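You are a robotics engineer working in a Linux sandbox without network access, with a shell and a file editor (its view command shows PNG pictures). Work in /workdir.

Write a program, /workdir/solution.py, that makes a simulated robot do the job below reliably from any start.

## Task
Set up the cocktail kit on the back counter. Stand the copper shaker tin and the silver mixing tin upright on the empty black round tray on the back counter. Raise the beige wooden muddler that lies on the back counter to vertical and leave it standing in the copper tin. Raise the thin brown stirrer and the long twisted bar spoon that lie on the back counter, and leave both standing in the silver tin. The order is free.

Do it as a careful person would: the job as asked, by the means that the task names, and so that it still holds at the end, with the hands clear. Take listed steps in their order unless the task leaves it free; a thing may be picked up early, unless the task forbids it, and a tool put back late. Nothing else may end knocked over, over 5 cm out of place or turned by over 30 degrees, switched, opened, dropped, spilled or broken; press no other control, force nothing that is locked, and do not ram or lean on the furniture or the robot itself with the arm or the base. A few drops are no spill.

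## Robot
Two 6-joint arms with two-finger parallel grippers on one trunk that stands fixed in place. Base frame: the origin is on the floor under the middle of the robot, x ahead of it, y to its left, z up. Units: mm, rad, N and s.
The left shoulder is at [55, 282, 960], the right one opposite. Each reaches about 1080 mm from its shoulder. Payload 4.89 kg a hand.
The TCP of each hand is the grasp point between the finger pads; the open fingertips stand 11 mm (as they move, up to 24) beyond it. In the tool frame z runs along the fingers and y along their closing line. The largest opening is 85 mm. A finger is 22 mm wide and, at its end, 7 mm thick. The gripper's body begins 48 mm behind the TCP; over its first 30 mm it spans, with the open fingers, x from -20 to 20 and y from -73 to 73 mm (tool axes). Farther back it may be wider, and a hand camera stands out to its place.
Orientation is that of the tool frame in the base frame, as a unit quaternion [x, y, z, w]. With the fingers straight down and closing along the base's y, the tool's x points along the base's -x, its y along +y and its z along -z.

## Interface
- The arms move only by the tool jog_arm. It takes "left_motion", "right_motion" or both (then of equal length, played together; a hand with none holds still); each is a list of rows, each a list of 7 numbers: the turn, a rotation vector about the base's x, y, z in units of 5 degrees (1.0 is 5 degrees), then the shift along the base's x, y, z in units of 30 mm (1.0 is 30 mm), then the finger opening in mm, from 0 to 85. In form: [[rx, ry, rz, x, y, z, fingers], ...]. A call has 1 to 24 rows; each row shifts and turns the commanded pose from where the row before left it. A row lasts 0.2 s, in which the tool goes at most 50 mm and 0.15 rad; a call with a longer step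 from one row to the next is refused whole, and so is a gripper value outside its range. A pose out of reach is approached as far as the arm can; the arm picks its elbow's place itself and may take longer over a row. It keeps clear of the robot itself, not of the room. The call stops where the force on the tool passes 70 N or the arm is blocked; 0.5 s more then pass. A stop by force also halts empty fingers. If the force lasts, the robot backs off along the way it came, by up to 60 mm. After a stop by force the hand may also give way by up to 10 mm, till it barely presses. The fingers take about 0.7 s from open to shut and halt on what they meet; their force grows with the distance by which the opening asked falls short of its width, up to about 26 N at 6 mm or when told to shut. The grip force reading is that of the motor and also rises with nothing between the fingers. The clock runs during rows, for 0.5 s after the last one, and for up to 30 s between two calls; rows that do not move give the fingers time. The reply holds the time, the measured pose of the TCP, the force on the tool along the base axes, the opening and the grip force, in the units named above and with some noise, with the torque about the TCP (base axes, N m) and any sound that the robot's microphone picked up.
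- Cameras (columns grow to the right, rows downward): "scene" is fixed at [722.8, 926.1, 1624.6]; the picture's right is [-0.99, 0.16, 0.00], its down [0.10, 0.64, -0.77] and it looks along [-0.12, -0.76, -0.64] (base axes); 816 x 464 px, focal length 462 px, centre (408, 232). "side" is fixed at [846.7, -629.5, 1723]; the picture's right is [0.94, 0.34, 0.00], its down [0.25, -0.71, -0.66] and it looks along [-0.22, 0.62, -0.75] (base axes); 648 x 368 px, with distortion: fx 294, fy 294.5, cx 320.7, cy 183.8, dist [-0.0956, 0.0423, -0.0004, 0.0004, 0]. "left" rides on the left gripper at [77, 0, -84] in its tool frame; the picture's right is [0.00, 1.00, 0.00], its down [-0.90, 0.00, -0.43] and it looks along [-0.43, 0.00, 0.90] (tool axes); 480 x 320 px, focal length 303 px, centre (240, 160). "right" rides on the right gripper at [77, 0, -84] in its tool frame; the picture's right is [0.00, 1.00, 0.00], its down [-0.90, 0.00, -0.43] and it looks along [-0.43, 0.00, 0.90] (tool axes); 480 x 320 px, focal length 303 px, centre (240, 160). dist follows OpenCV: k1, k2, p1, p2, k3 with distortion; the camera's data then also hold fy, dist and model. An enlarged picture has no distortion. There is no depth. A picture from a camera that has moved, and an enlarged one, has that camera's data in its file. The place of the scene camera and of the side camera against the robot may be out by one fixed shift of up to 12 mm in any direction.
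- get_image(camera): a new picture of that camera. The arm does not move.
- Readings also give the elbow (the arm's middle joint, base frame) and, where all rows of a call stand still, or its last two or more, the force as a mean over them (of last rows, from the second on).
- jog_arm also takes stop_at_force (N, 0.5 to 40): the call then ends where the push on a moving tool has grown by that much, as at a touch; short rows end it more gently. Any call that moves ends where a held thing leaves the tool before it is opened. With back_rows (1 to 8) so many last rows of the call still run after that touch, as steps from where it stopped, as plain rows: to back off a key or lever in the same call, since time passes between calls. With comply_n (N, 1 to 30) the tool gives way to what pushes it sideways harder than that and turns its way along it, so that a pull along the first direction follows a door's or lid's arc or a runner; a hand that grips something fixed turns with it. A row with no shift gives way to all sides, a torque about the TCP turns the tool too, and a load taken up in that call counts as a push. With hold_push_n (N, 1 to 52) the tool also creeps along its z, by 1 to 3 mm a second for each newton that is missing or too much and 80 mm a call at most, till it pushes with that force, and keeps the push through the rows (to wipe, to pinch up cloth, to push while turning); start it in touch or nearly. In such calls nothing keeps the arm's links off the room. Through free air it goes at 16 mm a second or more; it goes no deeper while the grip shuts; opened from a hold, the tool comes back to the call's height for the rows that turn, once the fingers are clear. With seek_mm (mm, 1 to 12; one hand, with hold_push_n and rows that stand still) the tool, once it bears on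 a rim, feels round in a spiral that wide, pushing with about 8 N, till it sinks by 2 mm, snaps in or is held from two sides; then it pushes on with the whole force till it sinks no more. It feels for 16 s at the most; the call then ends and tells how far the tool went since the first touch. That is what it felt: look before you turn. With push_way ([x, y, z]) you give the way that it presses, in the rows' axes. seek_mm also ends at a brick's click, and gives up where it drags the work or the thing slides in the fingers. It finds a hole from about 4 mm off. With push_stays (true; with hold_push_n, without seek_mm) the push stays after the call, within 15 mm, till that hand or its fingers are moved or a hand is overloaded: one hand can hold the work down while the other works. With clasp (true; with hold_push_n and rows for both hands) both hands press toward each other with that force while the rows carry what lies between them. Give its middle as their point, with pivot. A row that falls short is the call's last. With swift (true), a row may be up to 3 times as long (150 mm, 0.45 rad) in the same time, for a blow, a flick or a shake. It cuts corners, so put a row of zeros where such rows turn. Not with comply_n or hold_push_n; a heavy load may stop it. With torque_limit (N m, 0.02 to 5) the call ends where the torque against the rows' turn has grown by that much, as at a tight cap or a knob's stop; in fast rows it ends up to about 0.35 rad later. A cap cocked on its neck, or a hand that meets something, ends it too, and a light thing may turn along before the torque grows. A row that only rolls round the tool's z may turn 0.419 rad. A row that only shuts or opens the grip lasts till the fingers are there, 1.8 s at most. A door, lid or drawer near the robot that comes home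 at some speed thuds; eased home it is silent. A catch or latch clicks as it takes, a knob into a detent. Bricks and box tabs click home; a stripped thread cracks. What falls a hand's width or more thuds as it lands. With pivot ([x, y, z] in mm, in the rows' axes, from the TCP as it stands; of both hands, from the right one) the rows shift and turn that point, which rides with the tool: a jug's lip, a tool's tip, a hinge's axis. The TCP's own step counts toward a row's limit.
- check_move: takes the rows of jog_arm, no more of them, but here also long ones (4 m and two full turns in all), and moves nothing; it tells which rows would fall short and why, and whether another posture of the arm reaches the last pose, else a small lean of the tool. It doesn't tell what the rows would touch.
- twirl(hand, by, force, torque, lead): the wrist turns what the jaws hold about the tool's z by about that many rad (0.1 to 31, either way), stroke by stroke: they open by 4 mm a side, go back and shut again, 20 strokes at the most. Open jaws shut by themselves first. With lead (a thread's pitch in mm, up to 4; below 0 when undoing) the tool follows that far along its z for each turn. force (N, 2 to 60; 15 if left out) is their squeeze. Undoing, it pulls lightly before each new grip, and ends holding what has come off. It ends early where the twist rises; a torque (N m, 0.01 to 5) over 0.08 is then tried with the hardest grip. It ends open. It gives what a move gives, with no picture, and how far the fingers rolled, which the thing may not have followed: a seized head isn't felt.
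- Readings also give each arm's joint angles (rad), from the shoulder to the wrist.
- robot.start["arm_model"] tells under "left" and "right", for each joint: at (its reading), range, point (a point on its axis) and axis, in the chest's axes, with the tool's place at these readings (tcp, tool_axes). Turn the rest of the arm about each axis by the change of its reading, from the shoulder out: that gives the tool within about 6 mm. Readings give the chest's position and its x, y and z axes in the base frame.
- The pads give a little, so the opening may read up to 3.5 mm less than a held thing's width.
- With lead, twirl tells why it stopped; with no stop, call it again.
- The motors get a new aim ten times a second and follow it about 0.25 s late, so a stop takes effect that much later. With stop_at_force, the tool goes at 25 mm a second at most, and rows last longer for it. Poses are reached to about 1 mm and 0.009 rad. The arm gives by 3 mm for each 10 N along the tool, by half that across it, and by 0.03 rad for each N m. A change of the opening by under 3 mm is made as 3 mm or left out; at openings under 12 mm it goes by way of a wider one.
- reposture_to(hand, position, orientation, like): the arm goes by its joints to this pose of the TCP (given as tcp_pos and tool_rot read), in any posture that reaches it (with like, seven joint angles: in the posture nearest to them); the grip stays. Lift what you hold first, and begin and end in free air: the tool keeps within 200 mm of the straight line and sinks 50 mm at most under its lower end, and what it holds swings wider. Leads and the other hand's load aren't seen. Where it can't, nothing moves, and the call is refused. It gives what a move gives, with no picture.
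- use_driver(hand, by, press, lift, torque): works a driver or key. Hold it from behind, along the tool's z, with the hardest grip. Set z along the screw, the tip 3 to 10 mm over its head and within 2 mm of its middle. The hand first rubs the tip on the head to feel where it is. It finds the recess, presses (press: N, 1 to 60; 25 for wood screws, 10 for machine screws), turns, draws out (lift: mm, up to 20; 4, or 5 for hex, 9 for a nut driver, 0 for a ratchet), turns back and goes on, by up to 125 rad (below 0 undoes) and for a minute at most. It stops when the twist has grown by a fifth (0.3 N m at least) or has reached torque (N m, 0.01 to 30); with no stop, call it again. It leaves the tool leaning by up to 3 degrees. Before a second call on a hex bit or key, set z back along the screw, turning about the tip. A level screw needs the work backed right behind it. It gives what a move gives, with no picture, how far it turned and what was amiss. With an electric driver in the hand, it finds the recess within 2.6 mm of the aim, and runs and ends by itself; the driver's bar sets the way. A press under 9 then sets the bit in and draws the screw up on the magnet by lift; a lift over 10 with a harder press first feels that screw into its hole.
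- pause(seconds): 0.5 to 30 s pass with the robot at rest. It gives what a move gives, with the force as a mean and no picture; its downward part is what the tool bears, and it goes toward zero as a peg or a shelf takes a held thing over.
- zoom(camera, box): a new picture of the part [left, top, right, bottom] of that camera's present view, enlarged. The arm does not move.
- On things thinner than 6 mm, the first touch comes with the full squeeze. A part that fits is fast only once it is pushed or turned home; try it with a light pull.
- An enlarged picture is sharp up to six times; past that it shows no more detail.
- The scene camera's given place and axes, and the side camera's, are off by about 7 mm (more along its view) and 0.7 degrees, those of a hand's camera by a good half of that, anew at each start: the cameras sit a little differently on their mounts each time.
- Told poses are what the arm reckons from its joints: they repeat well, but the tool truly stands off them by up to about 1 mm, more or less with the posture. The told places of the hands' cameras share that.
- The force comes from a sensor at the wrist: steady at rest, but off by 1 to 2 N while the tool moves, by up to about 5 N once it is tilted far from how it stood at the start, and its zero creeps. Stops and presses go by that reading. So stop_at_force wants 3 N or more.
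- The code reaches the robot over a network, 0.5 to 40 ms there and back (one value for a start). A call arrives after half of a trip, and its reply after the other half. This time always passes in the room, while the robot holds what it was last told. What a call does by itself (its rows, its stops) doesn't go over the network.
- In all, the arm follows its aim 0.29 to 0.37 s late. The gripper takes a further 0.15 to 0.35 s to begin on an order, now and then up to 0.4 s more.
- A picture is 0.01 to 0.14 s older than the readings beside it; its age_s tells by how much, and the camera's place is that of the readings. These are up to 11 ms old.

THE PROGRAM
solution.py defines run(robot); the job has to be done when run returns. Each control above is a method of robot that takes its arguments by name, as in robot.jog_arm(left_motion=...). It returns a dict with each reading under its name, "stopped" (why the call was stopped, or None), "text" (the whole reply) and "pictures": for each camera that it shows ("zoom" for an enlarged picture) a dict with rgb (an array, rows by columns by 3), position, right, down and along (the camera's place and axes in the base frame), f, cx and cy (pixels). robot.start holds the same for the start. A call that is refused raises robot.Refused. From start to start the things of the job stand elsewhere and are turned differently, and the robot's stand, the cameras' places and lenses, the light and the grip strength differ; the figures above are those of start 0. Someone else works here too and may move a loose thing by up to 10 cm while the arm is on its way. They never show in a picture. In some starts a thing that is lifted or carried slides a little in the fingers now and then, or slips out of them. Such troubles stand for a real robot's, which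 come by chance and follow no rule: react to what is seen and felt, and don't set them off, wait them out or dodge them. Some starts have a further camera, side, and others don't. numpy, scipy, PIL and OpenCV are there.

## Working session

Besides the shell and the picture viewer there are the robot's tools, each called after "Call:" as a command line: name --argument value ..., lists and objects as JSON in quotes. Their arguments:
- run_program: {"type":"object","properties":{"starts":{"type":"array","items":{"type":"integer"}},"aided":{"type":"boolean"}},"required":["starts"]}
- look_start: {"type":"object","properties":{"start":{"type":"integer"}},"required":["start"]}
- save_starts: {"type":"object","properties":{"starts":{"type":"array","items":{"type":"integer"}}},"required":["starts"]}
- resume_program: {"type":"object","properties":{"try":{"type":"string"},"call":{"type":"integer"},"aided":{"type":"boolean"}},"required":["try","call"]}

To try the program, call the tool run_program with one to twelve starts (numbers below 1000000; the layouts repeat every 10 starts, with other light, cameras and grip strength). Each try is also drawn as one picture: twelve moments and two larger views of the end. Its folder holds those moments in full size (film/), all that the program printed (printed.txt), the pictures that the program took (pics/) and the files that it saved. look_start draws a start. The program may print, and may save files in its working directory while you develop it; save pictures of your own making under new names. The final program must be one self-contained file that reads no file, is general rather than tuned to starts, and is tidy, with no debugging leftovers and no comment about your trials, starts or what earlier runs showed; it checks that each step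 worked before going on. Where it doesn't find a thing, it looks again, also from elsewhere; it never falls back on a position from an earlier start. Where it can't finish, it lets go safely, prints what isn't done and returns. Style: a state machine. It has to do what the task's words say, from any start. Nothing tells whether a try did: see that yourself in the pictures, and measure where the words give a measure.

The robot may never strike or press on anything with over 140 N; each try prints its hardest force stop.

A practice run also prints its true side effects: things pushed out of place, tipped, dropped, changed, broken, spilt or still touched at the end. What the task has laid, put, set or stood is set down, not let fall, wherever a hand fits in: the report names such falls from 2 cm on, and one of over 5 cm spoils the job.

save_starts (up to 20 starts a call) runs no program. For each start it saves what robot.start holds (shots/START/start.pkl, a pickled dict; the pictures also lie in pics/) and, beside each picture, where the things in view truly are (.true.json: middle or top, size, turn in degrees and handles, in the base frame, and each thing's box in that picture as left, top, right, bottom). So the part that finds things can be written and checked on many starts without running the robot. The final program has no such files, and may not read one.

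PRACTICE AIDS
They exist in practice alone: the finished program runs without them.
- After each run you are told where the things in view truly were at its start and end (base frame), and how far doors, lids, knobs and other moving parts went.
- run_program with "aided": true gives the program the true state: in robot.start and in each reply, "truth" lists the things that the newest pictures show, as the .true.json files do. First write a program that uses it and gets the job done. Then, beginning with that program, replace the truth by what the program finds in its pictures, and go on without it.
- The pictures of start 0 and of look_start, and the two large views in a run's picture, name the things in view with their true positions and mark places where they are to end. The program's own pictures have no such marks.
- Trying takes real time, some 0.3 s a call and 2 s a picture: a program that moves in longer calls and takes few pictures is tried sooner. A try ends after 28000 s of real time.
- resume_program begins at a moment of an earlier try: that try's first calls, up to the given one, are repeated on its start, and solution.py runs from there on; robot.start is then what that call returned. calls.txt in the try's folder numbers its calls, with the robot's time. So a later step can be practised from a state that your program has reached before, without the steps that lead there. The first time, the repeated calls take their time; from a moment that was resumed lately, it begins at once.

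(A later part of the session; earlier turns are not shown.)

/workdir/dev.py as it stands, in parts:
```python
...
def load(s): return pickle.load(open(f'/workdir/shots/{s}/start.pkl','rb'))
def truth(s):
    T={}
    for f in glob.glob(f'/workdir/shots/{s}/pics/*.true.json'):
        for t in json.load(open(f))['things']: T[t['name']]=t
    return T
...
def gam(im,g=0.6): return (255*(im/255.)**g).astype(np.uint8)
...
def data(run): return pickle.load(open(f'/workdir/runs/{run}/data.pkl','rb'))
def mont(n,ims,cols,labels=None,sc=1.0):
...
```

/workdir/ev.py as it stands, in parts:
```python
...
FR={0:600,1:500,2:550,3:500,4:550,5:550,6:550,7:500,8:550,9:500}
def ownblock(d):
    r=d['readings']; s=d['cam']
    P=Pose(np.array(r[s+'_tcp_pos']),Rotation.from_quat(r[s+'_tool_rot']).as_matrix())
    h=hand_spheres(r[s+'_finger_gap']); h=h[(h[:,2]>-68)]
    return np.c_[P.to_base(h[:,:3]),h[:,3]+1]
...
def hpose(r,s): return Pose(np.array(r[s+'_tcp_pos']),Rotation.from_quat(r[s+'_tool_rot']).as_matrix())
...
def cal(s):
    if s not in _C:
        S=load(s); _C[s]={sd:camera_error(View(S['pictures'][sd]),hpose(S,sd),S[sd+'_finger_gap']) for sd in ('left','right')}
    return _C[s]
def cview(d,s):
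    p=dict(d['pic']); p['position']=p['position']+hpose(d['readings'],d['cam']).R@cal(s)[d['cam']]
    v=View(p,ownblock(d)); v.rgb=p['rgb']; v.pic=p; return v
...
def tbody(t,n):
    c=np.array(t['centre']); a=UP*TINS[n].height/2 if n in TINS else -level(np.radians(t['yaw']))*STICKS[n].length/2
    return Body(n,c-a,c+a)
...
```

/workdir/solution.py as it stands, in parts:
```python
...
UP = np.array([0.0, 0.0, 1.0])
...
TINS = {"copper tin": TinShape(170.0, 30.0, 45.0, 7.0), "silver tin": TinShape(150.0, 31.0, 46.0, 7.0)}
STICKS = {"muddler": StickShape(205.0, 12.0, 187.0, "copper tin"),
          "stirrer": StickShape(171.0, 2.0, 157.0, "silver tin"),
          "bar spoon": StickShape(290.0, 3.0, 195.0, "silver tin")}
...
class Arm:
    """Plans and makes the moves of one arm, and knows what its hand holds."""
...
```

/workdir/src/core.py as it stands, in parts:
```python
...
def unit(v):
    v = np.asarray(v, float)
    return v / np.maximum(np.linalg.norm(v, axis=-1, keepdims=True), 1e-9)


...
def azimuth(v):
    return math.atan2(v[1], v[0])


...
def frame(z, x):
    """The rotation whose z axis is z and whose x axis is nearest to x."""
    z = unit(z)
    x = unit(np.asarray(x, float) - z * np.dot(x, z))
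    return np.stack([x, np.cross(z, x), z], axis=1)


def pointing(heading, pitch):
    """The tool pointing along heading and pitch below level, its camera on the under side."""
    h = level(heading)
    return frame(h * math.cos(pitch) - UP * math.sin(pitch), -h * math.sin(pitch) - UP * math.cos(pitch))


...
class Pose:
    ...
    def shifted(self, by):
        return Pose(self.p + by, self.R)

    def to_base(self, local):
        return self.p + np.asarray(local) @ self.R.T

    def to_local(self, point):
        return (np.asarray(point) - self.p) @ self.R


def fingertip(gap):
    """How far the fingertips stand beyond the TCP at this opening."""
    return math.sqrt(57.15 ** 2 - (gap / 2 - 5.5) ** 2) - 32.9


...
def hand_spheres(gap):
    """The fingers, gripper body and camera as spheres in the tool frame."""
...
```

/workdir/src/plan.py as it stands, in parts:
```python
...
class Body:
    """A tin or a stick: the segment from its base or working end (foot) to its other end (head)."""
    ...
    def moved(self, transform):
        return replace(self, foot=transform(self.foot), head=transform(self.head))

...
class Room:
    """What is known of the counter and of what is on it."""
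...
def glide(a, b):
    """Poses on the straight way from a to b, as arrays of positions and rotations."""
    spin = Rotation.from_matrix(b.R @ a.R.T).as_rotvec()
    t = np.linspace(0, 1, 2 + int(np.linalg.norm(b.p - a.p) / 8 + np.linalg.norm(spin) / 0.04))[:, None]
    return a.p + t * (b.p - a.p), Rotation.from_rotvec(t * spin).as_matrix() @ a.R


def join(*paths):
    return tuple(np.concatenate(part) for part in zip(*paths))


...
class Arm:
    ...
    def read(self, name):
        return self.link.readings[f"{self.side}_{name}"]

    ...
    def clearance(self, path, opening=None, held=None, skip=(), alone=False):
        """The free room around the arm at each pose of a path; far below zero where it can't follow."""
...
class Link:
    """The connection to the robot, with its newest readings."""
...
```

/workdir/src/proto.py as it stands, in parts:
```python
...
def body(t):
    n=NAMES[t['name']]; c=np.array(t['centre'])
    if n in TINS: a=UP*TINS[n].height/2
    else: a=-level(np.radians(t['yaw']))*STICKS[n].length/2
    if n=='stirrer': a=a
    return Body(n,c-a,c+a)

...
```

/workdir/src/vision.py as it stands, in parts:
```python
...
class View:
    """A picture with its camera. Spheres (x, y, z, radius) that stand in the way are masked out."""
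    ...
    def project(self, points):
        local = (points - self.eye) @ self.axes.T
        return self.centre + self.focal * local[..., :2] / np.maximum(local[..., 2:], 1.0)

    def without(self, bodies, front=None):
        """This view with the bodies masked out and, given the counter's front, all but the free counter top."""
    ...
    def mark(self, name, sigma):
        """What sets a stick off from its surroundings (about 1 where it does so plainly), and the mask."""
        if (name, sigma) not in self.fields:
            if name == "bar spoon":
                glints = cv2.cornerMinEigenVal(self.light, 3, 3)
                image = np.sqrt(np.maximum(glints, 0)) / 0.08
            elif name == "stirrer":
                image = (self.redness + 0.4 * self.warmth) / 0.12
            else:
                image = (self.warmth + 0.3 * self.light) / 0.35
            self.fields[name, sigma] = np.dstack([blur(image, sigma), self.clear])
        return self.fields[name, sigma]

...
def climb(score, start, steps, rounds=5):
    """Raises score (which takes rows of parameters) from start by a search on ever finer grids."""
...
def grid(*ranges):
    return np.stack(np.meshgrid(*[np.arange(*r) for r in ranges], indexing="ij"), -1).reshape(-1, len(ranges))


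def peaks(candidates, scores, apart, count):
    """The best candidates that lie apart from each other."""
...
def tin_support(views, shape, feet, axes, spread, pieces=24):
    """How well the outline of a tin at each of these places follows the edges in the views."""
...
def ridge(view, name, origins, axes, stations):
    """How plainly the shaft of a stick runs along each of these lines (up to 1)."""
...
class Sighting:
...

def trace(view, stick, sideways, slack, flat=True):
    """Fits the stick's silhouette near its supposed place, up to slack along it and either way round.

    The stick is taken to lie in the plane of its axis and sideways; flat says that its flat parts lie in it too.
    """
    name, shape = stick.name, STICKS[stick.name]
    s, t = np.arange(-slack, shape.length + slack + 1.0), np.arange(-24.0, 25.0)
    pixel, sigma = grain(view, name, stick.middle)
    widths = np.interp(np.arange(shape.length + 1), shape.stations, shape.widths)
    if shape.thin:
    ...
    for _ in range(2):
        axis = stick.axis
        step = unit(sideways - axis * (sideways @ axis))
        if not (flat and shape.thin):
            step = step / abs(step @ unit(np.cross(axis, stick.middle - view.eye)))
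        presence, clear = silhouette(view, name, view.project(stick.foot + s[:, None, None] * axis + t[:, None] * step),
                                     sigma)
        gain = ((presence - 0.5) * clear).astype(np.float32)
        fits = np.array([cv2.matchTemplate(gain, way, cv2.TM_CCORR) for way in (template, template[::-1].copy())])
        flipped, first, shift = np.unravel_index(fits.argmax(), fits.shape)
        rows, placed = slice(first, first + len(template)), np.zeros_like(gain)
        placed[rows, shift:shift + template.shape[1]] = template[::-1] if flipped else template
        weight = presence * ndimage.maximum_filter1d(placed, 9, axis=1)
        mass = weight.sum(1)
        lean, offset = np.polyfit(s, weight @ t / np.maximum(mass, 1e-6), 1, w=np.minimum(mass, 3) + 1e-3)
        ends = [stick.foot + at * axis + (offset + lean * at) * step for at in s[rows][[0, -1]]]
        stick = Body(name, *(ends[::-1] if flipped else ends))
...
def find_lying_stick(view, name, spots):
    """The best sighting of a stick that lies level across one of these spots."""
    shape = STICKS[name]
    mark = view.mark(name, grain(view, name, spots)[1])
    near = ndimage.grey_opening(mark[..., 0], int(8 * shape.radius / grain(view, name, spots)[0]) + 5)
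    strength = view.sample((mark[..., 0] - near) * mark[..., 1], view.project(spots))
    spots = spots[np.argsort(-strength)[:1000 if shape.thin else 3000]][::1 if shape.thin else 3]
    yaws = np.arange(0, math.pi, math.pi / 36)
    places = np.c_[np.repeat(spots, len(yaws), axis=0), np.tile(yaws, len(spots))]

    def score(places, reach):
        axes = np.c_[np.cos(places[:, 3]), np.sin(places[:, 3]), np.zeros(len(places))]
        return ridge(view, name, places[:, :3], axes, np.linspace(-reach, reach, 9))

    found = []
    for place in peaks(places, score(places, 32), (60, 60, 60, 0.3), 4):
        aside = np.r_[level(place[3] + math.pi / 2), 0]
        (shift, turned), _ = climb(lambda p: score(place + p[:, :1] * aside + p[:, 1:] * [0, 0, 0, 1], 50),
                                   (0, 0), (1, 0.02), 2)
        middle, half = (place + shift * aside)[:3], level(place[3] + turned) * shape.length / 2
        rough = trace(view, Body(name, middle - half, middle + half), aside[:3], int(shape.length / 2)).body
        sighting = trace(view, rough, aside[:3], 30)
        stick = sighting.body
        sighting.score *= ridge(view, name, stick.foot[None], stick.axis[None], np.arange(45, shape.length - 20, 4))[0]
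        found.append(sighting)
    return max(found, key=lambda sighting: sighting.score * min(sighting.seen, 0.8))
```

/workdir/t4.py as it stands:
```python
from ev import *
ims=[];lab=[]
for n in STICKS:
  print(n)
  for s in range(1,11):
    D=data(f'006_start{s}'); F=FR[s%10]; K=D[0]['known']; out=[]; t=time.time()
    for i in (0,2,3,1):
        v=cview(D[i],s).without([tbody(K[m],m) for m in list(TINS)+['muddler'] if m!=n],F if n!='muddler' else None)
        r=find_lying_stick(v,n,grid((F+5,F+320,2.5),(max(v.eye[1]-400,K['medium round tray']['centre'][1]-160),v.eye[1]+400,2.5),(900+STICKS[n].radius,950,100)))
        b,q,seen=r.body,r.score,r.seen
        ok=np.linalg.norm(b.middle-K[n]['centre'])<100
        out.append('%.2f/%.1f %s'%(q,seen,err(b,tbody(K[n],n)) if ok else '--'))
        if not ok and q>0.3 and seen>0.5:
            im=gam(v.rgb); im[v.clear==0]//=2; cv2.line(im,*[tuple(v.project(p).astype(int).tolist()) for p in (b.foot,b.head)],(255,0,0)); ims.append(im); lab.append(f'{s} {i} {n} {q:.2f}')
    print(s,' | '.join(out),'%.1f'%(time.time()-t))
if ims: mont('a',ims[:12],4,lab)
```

```bash
cd /workdir && python3 - <<'E'
v=open('src/vision.py').read()
v=v.replace('def trace(view, stick, sideways, slack, flat=True):','def trace(view, stick, sideways, slack, flat=True, either_way=False):')
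v=v.replace("up to slack along it and either way round.","up to slack along it.")
v=v.replace("fits = np.array([cv2.matchTemplate(gain, way, cv2.TM_CCORR) for way in (template, template[::-1].copy())])","fits = np.array([cv2.matchTemplate(gain, way.copy(), cv2.TM_CCORR)\n                         for way in (template, template[::-1])[:1 + either_way]])")
v=v.replace("aside[:3], int(shape.length / 2)).body","aside[:3], int(shape.length / 2), either_way=True).body").replace("trace(view, rough, aside[:3], 30)","trace(view, rough, aside[:3], 30, either_way=True)")
v+='''

def find_held_stick(view, stick, hand):
    """Where a stick that was gripped at this place has got to: it can slide and swing between the pads."""
    hinge, length = hand.R[:, 1], STICKS[stick.name].length
    pinch = stick.foot + stick.axis * ((hand.p - stick.foot) @ stick.axis)
    reach = float(np.linalg.norm(pinch - stick.foot))

    def lines(swings):
        axes = Rotation.from_rotvec(swings[:, :1] * hinge).apply(stick.axis)
        return pinch + swings[:, 1:] * np.cross(hinge, axes), axes

    def score(swings):
        return ridge(view, stick.name, *lines(swings), -np.arange(25, reach - 25, 4))

    swings = grid((-0.7, 0.7, 0.012), (-14, 14.5, 1.0))
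    swing, plain = climb(score, swings[score(swings).argmax()], (0.005, 0.5), 2)
    (origin,), (axis,) = lines(swing[None])
    foot = origin - axis * reach
    sighting = trace(view, Body(stick.name, foot, foot + axis * length), np.cross(hinge, axis), 40, flat=False)
    sighting.score *= plain
    return sighting
'''
open('src/vision.py','w').write(v)
E
cat >> ev.py <<'E'
def allblock(d):
    r=d['readings']; o='left' if d['cam']=='right' else 'right'; h=hand_spheres(r[o+'_finger_gap']); P=hpose(r,o)
    return np.vstack([ownblock(d),np.c_[P.to_base(h[:,:3]),h[:,3]+3]])
def cview2(d,s):
    p=dict(d['pic']); p['position']=p['position']+hpose(d['readings'],d['cam']).R@cal(s)[d['cam']]
    v=View(p,allblock(d)); v.rgb=p['rgb']; v.pic=p; return v
def draw(v,b,col=(255,0,0),im=None):
    if im is None: im=gam(v.rgb); im[v.clear==0]=im[v.clear==0]//4*3
    for p in (b.foot,b.head): cv2.circle(im,tuple(v.project(p).round().astype(int).tolist()),4,col,1)
    for p in np.linspace(b.foot,b.head,12): cv2.circle(im,tuple(v.project(p).round().astype(int).tolist()),0,col,1)
    return im
E
cat > t3.py <<'E'
from ev import *
ims=[];lab=[]; rng=np.random.default_rng(0)
for s in range(1,11):
    D=data(f'006_start{s}'); F=FR[s%10]; K=D[0]['known']; out=[]; done=set()
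    for i,d in enumerate(D):
        n=d['cur']
        if n in STICKS and d['cam']=='left' and d['tag'] in('hover','near') and (n,d['tag']) not in done:
            done.add((n,d['tag'])); v=cview(d,s).without([],F if n!='muddler' else None); t=tbody(K[n],n); g=Body(n,t.foot+[*rng.normal(size=2)*4,0],t.head+[*rng.normal(size=2)*3,0])
            r=trace(v,g,np.cross(UP,g.axis),25); L=STICKS[n].length
            grip=lambda b:b.foot+b.axis*(L-STICKS[n].overhang); e=grip(r.body)-grip(t)
            out.append('%s %.2f/%.1f %.0f %.0f'%(n[0]+d['tag'][0],r.score,r.seen,e@t.axis,e@np.cross(UP,t.axis)))
        if n in STICKS and d['tag']=='above':
            v=cview2(d,s); H=hpose(d['readings'],'left'); b=Body(n,*[H.to_base(p) for p in d['held']])
            r=find_held_stick(v,b,H); ims.append(draw(v,r.body)); lab.append(f"{s} {n} gap{d['readings']['left_finger_gap']} {r.score:.2f}/{r.seen:.1f} {(H.to_local(r.body.foot)-d['held'][0]).round()}")
    print(s,' | '.join(out))
mont('a',ims[:20],4,lab)
E
python3 t3.py
```

```text
1 sh 0.64/0.6 -4 2 | sn 0.60/0.6 -4 2 | mh 0.84/0.5 1 0 | mn 0.83/0.5 1 0
2 sh 0.56/0.6 -1 1 | sn 0.55/0.5 -7 0
3 sh 0.89/0.6 0 -0 | sn 0.89/0.6 0 -0 | mh 0.90/0.5 -1 1 | mn 0.84/0.5 -0 0 | bh 0.77/0.6 -3 -0 | bn 0.80/0.4 -2 -0
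4 sh 0.66/0.6 -1 1 | sn -0.68/0.3 -52 -3 | mh 0.83/0.5 2 -0 | mn 0.80/0.5 1 -1 | bh 0.72/0.6 -2 0 | bn 0.84/0.3 -5 1
5 sh 0.68/0.6 -3 -1 | sn 0.67/0.6 -2 -1 | mh 0.74/0.4 -23 0 | mn 0.66/0.4 -18 -0 | bh 0.82/0.6 -6 -0 | bn 0.92/0.4 -9 -0
6 sh 0.91/0.6 2 -2 | sn 0.87/0.6 1 -2
7 sh 0.83/0.6 -2 1 | sn 0.80/0.5 -5 1
8 sh 0.76/0.6 -1 -2 | sn 0.74/0.6 -3 -2
9 sh 0.76/0.7 -3 2 | sn 0.77/0.6 -5 1
10 sh 0.53/0.6 -5 1 | sn 0.55/0.6 -3 1 | mh 0.82/0.5 -2 -0 | mn 0.79/0.5 -2 0 | bh 0.88/0.6 -5 -1 | bn 0.88/0.4 -5 0
```

View /workdir/v/a.png

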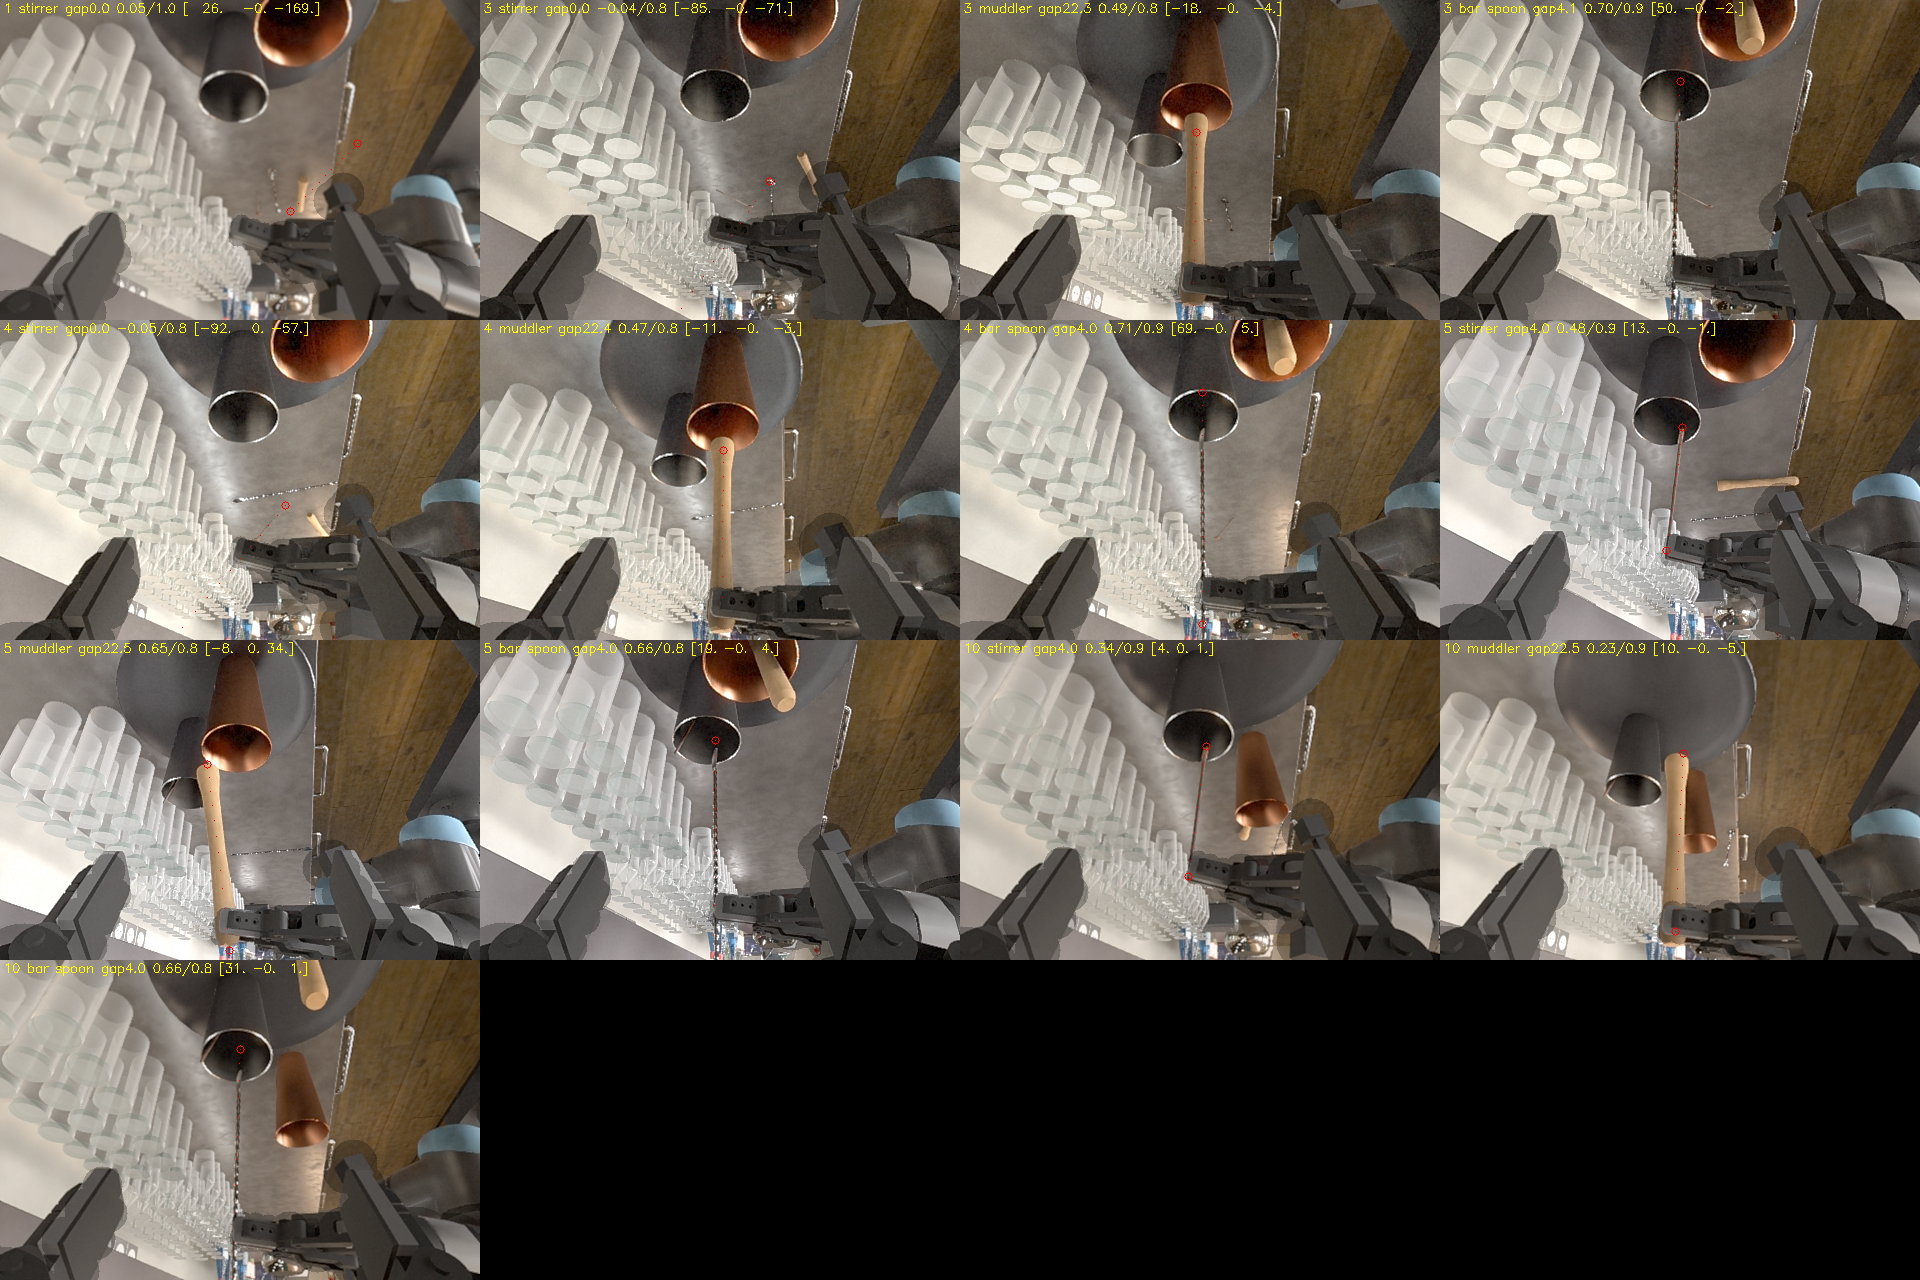

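```bash
cd /workdir
grep -n "copper" -A14 runs/006_start10/printed.txt | cut -c1-170 | head -24; python3 - <<'E'
v=open('/workdir/src/vision.py').read()
a=v.index('def find_held_stick')
v=v[:a]+'''def find_held_stick(view, stick, hand):
    """Where a stick that was gripped at this place has got to; it can swing between the pads."""
    hinge = hand.R[:, 1]
    reach = float((hand.p - stick.foot) @ stick.axis)

    def lines(swings):
        axes = Rotation.from_rotvec(swings[:, :1] * hinge).apply(stick.axis)
        return stick.foot + stick.axis * reach + swings[:, 1:] * np.cross(hinge, axes), axes

    def score(swings):
        return ridge(view, stick.name, *lines(swings), -np.arange(25, reach - 30, 4))

    swings = grid((-0.7, 0.7, 0.012), (-14, 14.5, 1.0))
    swing, plain = climb(score, swings[score(swings).argmax()], (0.005, 0.5), 2)
    (pinch,), (axis,) = lines(swing[None])
    return Sighting(Body(stick.name, pinch - axis * reach, pinch + axis * (STICKS[stick.name].length - reach)), plain)


def find_held_tin(view, tin, hand):
    """Where a tin that was gripped at this place has got to; it can slide and swing between the pads."""
    shape = TINS[tin.name]
    local = tin.moved(hand.to_local)
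    pivot = np.array([0.0, 0.0, 12.0])
    tangent = unit(np.cross(local.axis, (0, 1, 0)))

    def places(p):
        swing = Rotation.from_rotvec(p[:, 2:3] * [0, 1, 0] + p[:, 3:4] * tangent)
        feet = swing.apply(local.foot - pivot + p[:, :1] * local.axis + p[:, 1:2] * tangent) + pivot
        return hand.to_base(feet + p[:, 4:5] * [0, 1, 0]), swing.apply(local.axis) @ hand.R.T

    def score(p, spread=1.0):
        return tin_support([view], shape, *places(p), spread, 48)

    slips = grid((-36, 7, 3), (-18, 19, 3), (-0.5, 0.51, 0.05), (-0.1, 0.11, 0.1), (0, 1, 1))
    slip, support = max((climb(score, climb(lambda p: score(p, 3.0), slip, (1.5, 1.5, 0.025, 0.03, 1), 2)[0],
                               (0.7, 0.7, 0.01, 0.01, 0.5), 2)
                         for slip in [np.zeros(5)] + peaks(slips, score(slips, 4.0), (7, 7, 0.12, 1, 1), 3)),
                        key=lambda fit: fit[1])
    (foot,), (axis,) = places(slip[None])
    return Sighting(Body(tin.name, foot, foot + axis * shape.height), support)
'''
v=v.replace("image = (self.warmth + 0.3 * self.light) / 0.35","image = (np.minimum(self.warmth - np.percentile(self.warmth, 25), 0.45) + 0.5 * self.light) / 0.35")
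open('/workdir/src/vision.py','w').write(v)
E
cat >> ev.py <<'E'
def drawtin(v,b,im=None,col=(0,255,0)):
    if im is None: im=gam(v.rgb)
    ring=(frame(b.axis,(0.6,0.7,0.4))[:,:2]@CIRCLE[:,:2].T).T
    for e,r in zip((b.foot,b.head),b.radii):
        for p in v.project(e+ring*r): cv2.circle(im,tuple(np.clip(p,-99,999).round().astype(int).tolist()),1,col,-1)
    return im
E
cat > t3.py <<'E'
from ev import *
ims=[];lab=[]
for s in range(1,11):
    D=data(f'006_start{s}'); K=D[0]['known']; out=[]
    for i,d in enumerate(D):
        n=d['cur']
        if n in TINS and d['tag'] in('lifted','carried'):
            t0=time.time(); v=cview(d,s); H=hpose(d['readings'],'right')
            if d['tag']=='lifted': t=tbody(K[n],n); t.head=t.foot+UP*TINS[n].height; loc=t.moved(H.shifted(-UP*45).to_local)
            b=loc.moved(H.to_base); r=find_held_tin(v,b,H)
            txt=f"{s} {n[0]} g{d['readings']['right_finger_gap']} {r.score:.2f} {(r.body.foot-b.foot).round()} {(r.body.head-b.head).round()}"; out.append(txt)
            if s in(6,7,9,10): ims.append(drawtin(v,r.body)); lab.append(txt)
    print(' | '.join(out),'%.1f'%(time.time()-t0))
mont('a',ims[:20],4,lab)
E
python3 t3.py
```

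```text
30:== copper tin
31-[65.83  0.35  1.13  1.  ]
32-  15.6 r 7 [ 669.3  134.6 1149.6] F [1.0, 0.3, 0.2] gap 85.3 0.1  nt 0 
33-   pic right hover nt 0 
34-   pic scene hover nt 0 
35-[65.83  0.35  1.13  1.  ]
36-  17.4 r 1 [ 669.3  135.  1115.2] F [0.9, 0.2, 0.1] gap 35.9 0.1  nt 0 
37-   pic right near nt 0 
38-  19.2 r 6 [ 669.3  135.3 1058.8] F [1.9, 0.7, -0.1] gap 35.9 0.0  nt 0 
39-  21.1 r 3 [ 669.3  135.2 1058.8] F [1.7, 0.4, -0.1] gap 0.0 21.4  nt 0 
40-  22.7 r 5 [ 669.  135. 1104.] F [1.0, 0.1, -0.7] gap 0.0 21.2  nt 0 
41-   pic right lifted nt 0 
42-  26.8 r 16 [ 663.6 -212.  1104.3] F [1.1, 0.4, -0.4] gap 0.0 21.0  nt 0 
43-   pic right carried nt 0 
44-  28.2 r 4 [ 663.3 -212.1 1074.1] F [1.1, 0.3, -0.1] gap 0.0 21.1  nt 0 
1 c g7.1 0.45 [ 2.  0. -2.] [ 1.  2. -2.] | 1 c g6.8 0.52 [ 8.  3. -2.] [-1.  1. -2.] | 1 s g7.1 0.39 [ 3. -2. -1.] [ 1.  2. -1.] | 1 s g7.1 0.40 [ 4. -3. -1.] [ 2.  2. -2.] 0.3
2 c g7.2 0.45 [ 3. -1. -1.] [ 0.  1. -1.] | 2 c g7.2 0.52 [ 6. -0. -1.] [ 0.  2. -1.] | 2 s g8.8 0.41 [ 3. -0. -0.] [-2.  2. -0.] | 2 s g7.6 0.43 [12.  2. -1.] [-2.  3. -1.] 0.4
3 c g7.2 0.44 [ 1.  1. -2.] [-0.  2. -2.] | 3 c g7.2 0.50 [ 1.  1. -1.] [-1.  3. -1.] | 3 s g6.7 0.37 [ 2. -1. -1.] [-1.  2. -1.] | 3 s g6.7 0.40 [ 2. -0. -1.] [-1.  2. -1.] 0.3
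4 c g7.2 0.46 [ 0.  1. -1.] [-1.  3. -1.] | 4 c g7.2 0.50 [ 1.  2. -0.] [-2.  2. -0.] | 4 s g7.2 0.44 [ 3. -0. -0.] [ 0.  3. -0.] | 4 s g7.2 0.38 [ 4. -1. -1.] [ 0.  3. -1.] 0.3
5 c g7.2 0.47 [-0. -0.  0.] [-1.  3.  0.] | 5 c g7.2 0.53 [-1. -0.  0.] [-2.  2.  0.] | 5 s g6.8 0.45 [-1. -1.  1.] [-0.  4.  0.] | 5 s g6.0 0.45 [ 8. -0.  0.] [-1.  3. -0.] 0.3
6 c g7.2 0.49 [ 3.  2. -3.] [ 1.  2. -3.] | 6 c g7.2 0.54 [ 2.  2. -3.] [ 1.  3. -3.] | 6 s g7.2 0.48 [ 4. -1. -1.] [ 2.  1. -1.] | 6 s g7.2 0.45 [ 4. -1. -1.] [ 1.  2. -1.] 0.3
7 c g0.0 0.20 [-47. -19.   5.] [ 22.   5. -12.] | 7 c g0.0 0.19 [-71.  -6.   5.] [-15.  -6.  -5.] | 7 s g6.4 0.41 [ 0. -3. -0.] [-1.  2. -1.] | 7 s g5.9 0.34 [ 7. -4. -2.] [-1.  2. -2.] 0.3
8 c g7.2 0.45 [ 2.  2. -1.] [-0.  2. -1.] | 8 c g7.2 0.50 [ 2.  2. -1.] [-0.  3. -1.] | 8 s g7.2 0.39 [ 3.  2. -1.] [ 0.  3. -1.] | 8 s g7.2 0.43 [2. 1. 0.] [-1.  4. -0.] 0.3
9 c g3.9 0.57 [ 10.   4. -24.] [  5.   0. -24.] | 9 c g5.2 0.16 [-53.   0.  -6.] [  6.   1. -16.] | 9 c g0.0 0.22 [ 25.  10. -16.] [-27.  -9. -25.] | 9 c g0.0 0.23 [52. 12.  5.] [-45. -15. -27.] | 9 s g6.5 0.47 [ 2. -3.  0.] [ 2.  3. -0.] | 9 s g6.5 0.50 [ 7. -5. -5.] [ 2.  2. -5.] 0.3
10 c g0.0 0.16 [-32. -23.   4.] [ 32.   5. -11.] | 10 c g0.0 0.24 [-121.   -2.   -2.] [-21.   0. -35.] | 10 s g7.1 0.40 [ 4. -1. -0.] [ 0.  2. -0.] | 10 s g7.1 0.38 [ 4. -2. -1.] [ 2.  1. -1.] 0.3
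```

View /workdir/v/a.png

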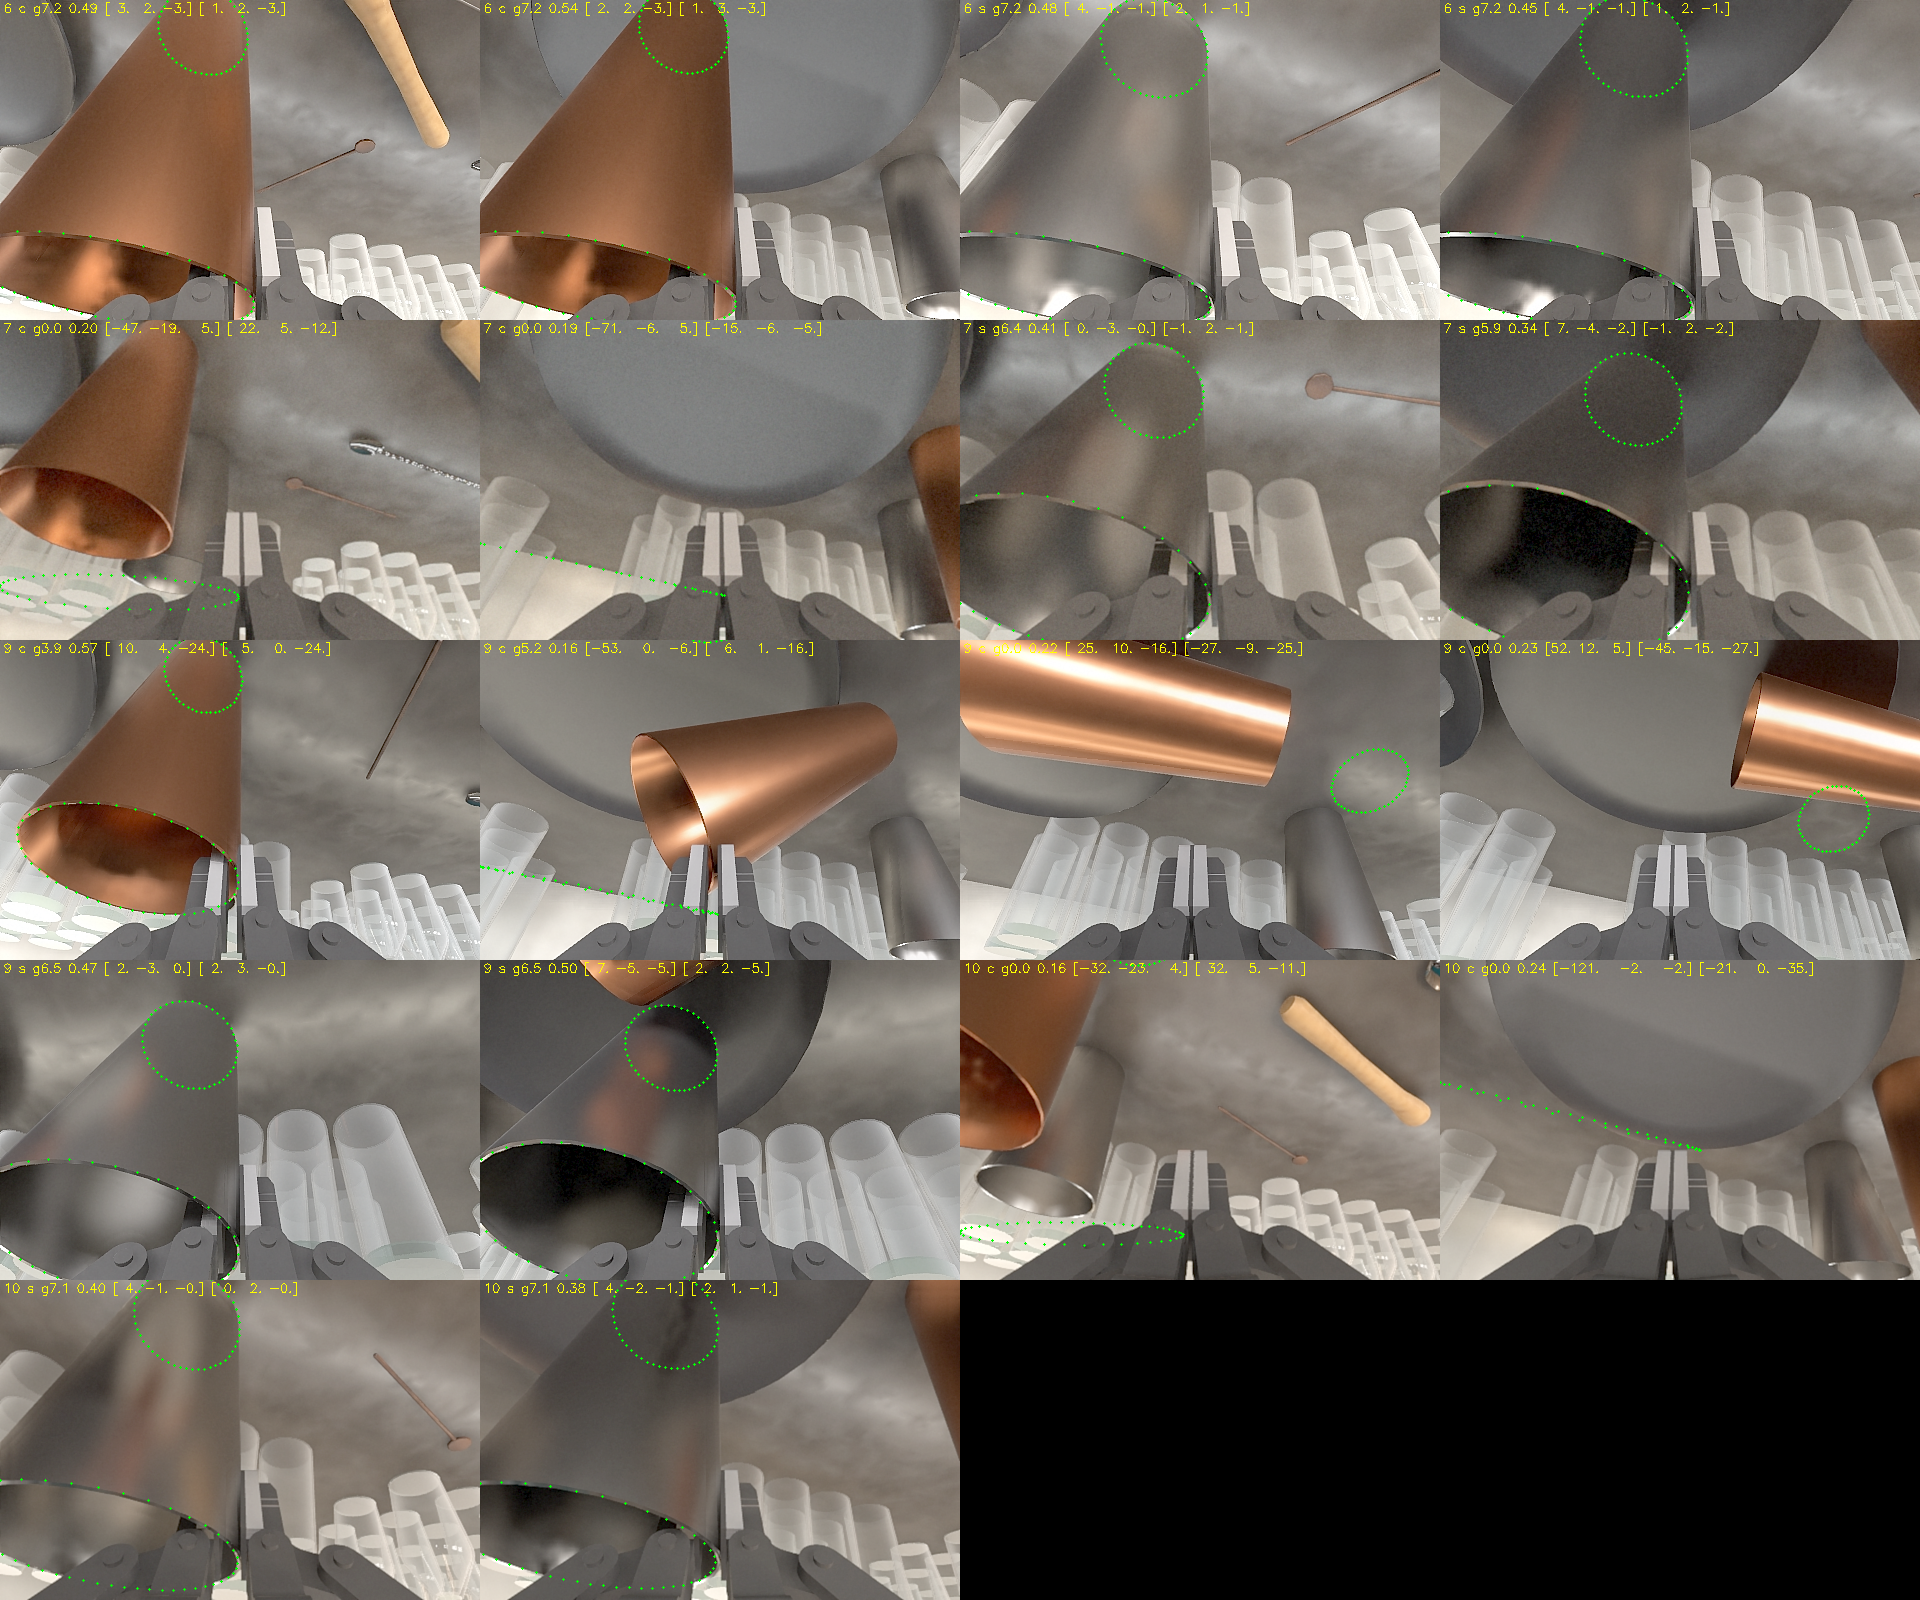

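```bash
cd /workdir && ls runs runs/006_start1 | head -70 | tr '\n' ' '; echo; grep -n "== muddler" -A24 runs/006_start1/printed.txt | cut -c1-230 | sed -n 8,25p; sed -n 1,12p runs/006_start1/calls.txt | cut -c1-200; cat > t3.py <<'E'
from ev import *
for s in (7,10):
    D=data(f'006_start{s}'); K=D[0]['known']; c=np.array(K['copper tin']['centre'][:2]); sh=TINS['copper tin']
    for i in (1,3,4,6,7):
        V=[cview(D[i],s)]
        def sc(P,spread,pieces=24): return tin_support(V,sh,np.c_[P,np.full(len(P),900.)],np.tile(UP,(len(P),1)),spread,pieces)
        G=c+grid((-130,130,3),(-130,130,3)); p,q=climb(lambda P:sc(P,0,48),G[sc(G,3).argmax()],(1.5,1.5),3)
        print(s,D[i]['tag'],(p-c).round(),round(q,2))
E
python3 t3.py
```

```text
runs: 002_start0 003_start0 004_start0 005_start0 006_start1 006_start10 006_start2 006_start3 006_start4 006_start5 006_start6 006_start7 006_start8 006_start9 007_start10 007_start2 007_start7 007_start8  runs/006_start1: calls.txt data.pkl film film.png pics printed.txt solution.py 
117-[ 5.   0.  32.8]
118-  109.5 l 2 [586.7 353.1 961.7] F [0.1, 1.3, 0.6] gap 50.3 0.1  nt 0 
119-   pic left near nt 0 
120-  111.2 l 5 [586.8 353.4 927.4] F [0.8, 1.7, 1.2] gap 50.3 0.0  nt 0 
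121-  113.5 l 13 [587.2 353.4 922.7] F [0.5, 1.6, 1.2] gap 50.3 0.0 stopped in row 9 (left hand): the force on the tool changed by as much as was asked; the commanded pose now li nt 0 
122-  114.4 l 1 [587.2 353.2 924.8] F [0.1, 1.7, 0.9] gap 50.3 0.0  nt 0 
123-  116.3 l 3 [586.9 353.3 925.8] F [0.4, 2.2, 2.5] gap 22.4 43.7  nt 0 
124-  118.2 l 6 [586.8 353.4 965.2] F [0.1, 0.8, -1.1] gap 22.4 43.1  nt 0 
125-   pic left lifted nt 0 
126-   pic right empty nt 0 
127-[-0.52 56.49  0.09]
128-  121.1 l 15 [ 587.9  235.5 1027.8] F [0.8, 1.5, -0.1] gap 0.0 35.8 stopped in row 6 (left hand): the held thing left the tool; the commanded pose is now the measured one nt 0 
129-FAILED the left arm was stopped: stopped in row 6 (left hand): the held thing left the tool; the commanded pose is now the measured one
130-  123.0 l 3 [ 587.8  235.1 1028.1] F [0.9, 1.7, 0.1] gap 50.0 0.0  nt 0 
131-  124.1 l 2 [ 587.8  235.1 1057.7] F [0.6, 1.4, -0.4] gap 50.0 0.2  nt 0 
132-  127.0 l 11 [ 480.   200.4 1239.9] F [0.1, 1.6, -0.5] gap 50.0 0.0  nt 0 
133-   pic left failed nt 0 
134-   pic scene failed nt 0 
1 2.8 s jog_arm
2 2.8 s get_image
3 4.9 s jog_arm
4 5.0 s get_image
5 7.5 s jog_arm
6 7.5 s get_image
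7 10.4 s jog_arm
8 12.9 s jog_arm
9 13.0 s get_image
10 15.3 s jog_arm
11 15.4 s get_image
12 15.4 s get_image
7 survey [-2. -2.] 0.53
7 survey [-1. -1.] 0.59
7 hover [-1. -2.] 0.54
7 near [ 47. -28.] 0.5
7 lifted [ 46. -28.] 0.53
10 survey [124. -65.] 0.39
10 survey [ 4. -0.] 0.64
10 hover [2. 0.] 0.6
10 near [  6. -69.] 0.47
10 lifted [  6. -69.] 0.49
```

```bash
cd /workdir
cat > t3.py <<'E'
from ev import *
class RB: pass
NM={'copper shaker tin':'copper tin','mixing tin':'silver tin','muddler':'muddler','drink stirrer':'stirrer','bar spoon':'bar spoon'}
for s in range(10):
    rb=RB(); rb.start=load(s); link=Link(rb); T=truth(s); room=Room(FR[s],np.array(T['medium round tray']['centre'][:2]))
    L,R_=Arm('left',link,room),Arm('right',link,room); L.other,R_.other=R_,L
    for k,n in NM.items():
        if n in STICKS: room.bodies[n]=tbody(T[k],n)
    for n in STICKS:
        b=room.bodies[n]; sh=STICKS[n]; gap=26 if sh.thin else 50; out=[]
        for flip in (0,1):
            bb=Body(n,b.head,b.foot) if flip else b
            for th in (0,10,-10):
                cs=[]
                for dy in (0,0.12,-0.12):
                    Rm=pointing(azimuth(bb.axis)+dy,math.radians(90+th)); pt=bb.head-bb.axis*sh.overhang; pt[2]=900
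                    g=Pose(pt-Rm[:,2]*fingertip(gap),Rm)
                    cs.append(L.clearance(glide(g.shifted(UP*70),g),gap,skip=('counter',n),alone=True).min())
                out.append(int(max(cs)))
        print(s,n[:4],'head',(b.head[:2]-[FR[s],0]).round(),'foot',(b.foot[:2]-[FR[s],0]).round(),out)
E
python3 t3.py
```

```text
0 stir head [224. 201.] foot [282. 361.] [36, 52, 29, 0, -5, 7]
0 mudd head [ 76. 200.] foot [132. 398.] [56, 56, 51, 61, 63, 59]
0 bar  head [ 39. 565.] foot [  9. 277.] [84, 90, 78, 55, 53, 57]
1 stir head [212. 235.] foot [230. 405.] [25, 25, 25, 36, 38, 38]
1 mudd head [ 88. 369.] foot [ 74. 165.] [32, 32, 32, 43, 43, 42]
1 bar  head [160. 395.] foot [160. 105.] [30, 30, 30, 37, 37, 36]
2 stir head [236. 228.] foot [262. 396.] [28, 42, 29, 10, 12, 20]
2 mudd head [ 54. 294.] foot [ 40. 498.] [61, 60, 62, 81, 85, 76]
2 bar  head [160. 445.] foot [160. 155.] [61, 61, 60, 48, 47, 49]
3 stir head [282. 283.] foot [208. 437.] [0, -5, 11, 41, 39, 38]
3 mudd head [ 65. 137.] foot [  9. 335.] [93, 96, 86, 83, 85, 79]
3 bar  head [143. 543.] foot [143. 253.] [38, 38, 38, 66, 69, 62]
4 stir head [197. 275.] foot [271. 429.] [41, 40, 42, 6, 1, 22]
4 mudd head [ 67. 337.] foot [  3. 531.] [118, 109, 122, 216, 231, 199]
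4 bar  head [ -3. 186.] foot [283. 232.] [97, 98, 89, 34, 31, 35]
5 stir head [219. 217.] foot [237. 387.] [13, 12, 16, 30, 32, 41]
5 mudd head [-29. 247.] foot [175. 225.] [133, 132, 134, 47, 45, 48]
5 bar  head [280. 439.] foot [-10. 429.] [46, 34, 47, 112, 135, 90]
6 stir head [293. 124.] foot [139. 198.] [-5, -216, 11, 39, 36, 40]
6 mudd head [104. 247.] foot [ 2. 69.] [20, 20, 20, 121, 141, 101]
6 bar  head [119. 317.] foot [169. 603.] [124, 109, 123, 107, 106, 122]
7 stir head [257. 299.] foot [251. 129.] [13, 19, 21, 17, 25, 22]
7 mudd head [ 30. 146.] foot [ 90. 342.] [79, 82, 75, 35, 34, 35]
7 bar  head [160. 445.] foot [160. 155.] [29, 32, 27, 48, 51, 45]
8 stir head [115. 323.] foot [285. 335.] [77, 71, 82, -2, -24, 16]
8 mudd head [161. 150.] foot [ -3. 274.] [114, 82, 114, 81, 85, 76]
8 bar  head [231. 608.] foot [ 23. 406.] [97, 69, 133, 119, 113, 124]
9 stir head [181. 176.] foot [ 19. 124.] [83, 50, 86, 92, 96, 90]
9 mudd head [  8. 259.] foot [ 82. 451.] [94, 99, 89, 43, 41, 44]
9 bar  head [167. 577.] foot [151. 287.] [49, 54, 43, 49, 52, 46]
```

```bash
cd /workdir && cat src/exp1.py; cut -c1-200 runs/007_start7/log.txt | head -30
```

```text
def run(robot):
    link,room,L,Rr=setup(robot)
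    b=room.bodies['stirrer']; first=True
    for th,dz,end,close in [(0,0.0,16,'0'),(0,-0.6,16,'0'),(0,0.6,16,'0'),(0,0.0,16,'2'),(0,0.0,16,'ramp'),(5,0.0,16,'0'),(5,-0.6,16,'0'),(10,0,16,'0'),(10,-0.6,16,'0'),(10,0.6,16,'0'),(-5,0,16,'0'),(5,0.6,16,'ramp'),(5,0.6,16,'2'),(0,0,30,'0')]:
        R=pointing(azimuth(b.axis),math.radians(90+th))
        pt=b.head-b.axis*end; pt[2]=COUNTER_Z+11*abs(math.sin(math.radians(th)))
        g=Pose(pt-R[:,2]*fingertip(24),R); L.opening=24.
        if first: L.travel(g.shifted(UP*40)); first=False
        L.slide(g.shifted(UP*8),15)
        f0=L.read('force')[2]
        L.feel(-UP*14,speed=1.0); z0=L.pose.p[2]
        if dz: L.slide(L.pose.shifted(UP*dz))
        z1=L.pose.p[2]; f1=L.read('force')[2]
        if close=='ramp':
            for o in (18,14,10,6): L.fingers(o)
            L.fingers(0)
        else: L.fingers(float(close))
        z2=L.pose.p[2]; f2=L.read('force')[2]; g2=L.read('finger_gap'); gf=L.read('grip_force')
        p=L.pose
        s=L.follow(glide(p,p.shifted(UP*8)),4); g3=L.read('finger_gap')
        L.follow(glide(L.pose,Pose(np.r_[p.p[:2],z0+0.5],p.R)),4)
        L.fingers(24); L.slide(L.pose.shifted(UP*10))
        log(th,dz,end,close,'touch %.1f'%(z0-g.p[2]),'dz %.1f F %.1f'%(z1-z0,f1-f0),'closed dz %.1f F %.1f gap'%(z2-z0,f2-f0),g2,gf,'lifted',g3,'LOST' if s else '')
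    robot.get_image(camera='left')
0 0.0 16 0 touch 0.0 dz 0.0 F 0.7 closed dz 0.2 F 0.9 gap 3.9 20.2 lifted 3.9 
0 -0.6 16 0 touch -0.2 dz 0.0 F 1.9 closed dz 0.2 F 2.5 gap 3.9 20.0 lifted 3.9 
0 0.6 16 0 touch 0.0 dz 0.0 F 0.0 closed dz 0.9 F 0.0 gap 3.9 20.5 lifted 3.9 
0 0.0 16 2 touch 0.0 dz 0.0 F 1.3 closed dz 0.3 F 1.0 gap 3.9 20.2 lifted 3.9 
0 0.0 16 ramp touch -0.3 dz 0.0 F 1.3 closed dz 0.4 F 0.8 gap 3.9 20.3 lifted 3.9 
5 0.0 16 0 touch -0.1 dz 0.0 F 0.6 closed dz 3.5 F 9.5 gap 0.0 13.7 lifted 0.0 LOST
5 -0.6 16 0 touch -0.2 dz 0.0 F 1.5 closed dz 3.3 F 9.6 gap 0.0 13.8 lifted 0.0 LOST
10 0 16 0 touch 0.1 dz 0.0 F 0.1 closed dz 0.2 F 0.4 gap 3.9 20.4 lifted 3.9 
10 -0.6 16 0 touch -0.2 dz -0.1 F 1.7 closed dz 0.1 F 1.4 gap 3.9 20.1 lifted 3.9 
10 0.6 16 0 touch -0.1 dz 0.1 F 0.9 closed dz 1.2 F 0.5 gap 3.9 19.5 lifted 3.9 
-5 0 16 0 touch -0.0 dz 0.0 F 1.1 closed dz 1.3 F 3.0 gap 3.9 19.9 lifted 0.0 LOST
5 0.6 16 ramp touch -0.0 dz 0.0 F 0.4 closed dz 0.3 F 0.2 gap 3.9 19.8 lifted 3.9 
5 0.6 16 2 touch 0.1 dz 0.0 F 0.6 closed dz 3.2 F 6.2 gap 0.0 13.8 lifted 1.1 LOST
0 0 30 0 touch -0.1 dz 0.0 F 0.5 closed dz 0.3 F 1.0 gap 3.9 20.1 lifted 3.9 
```

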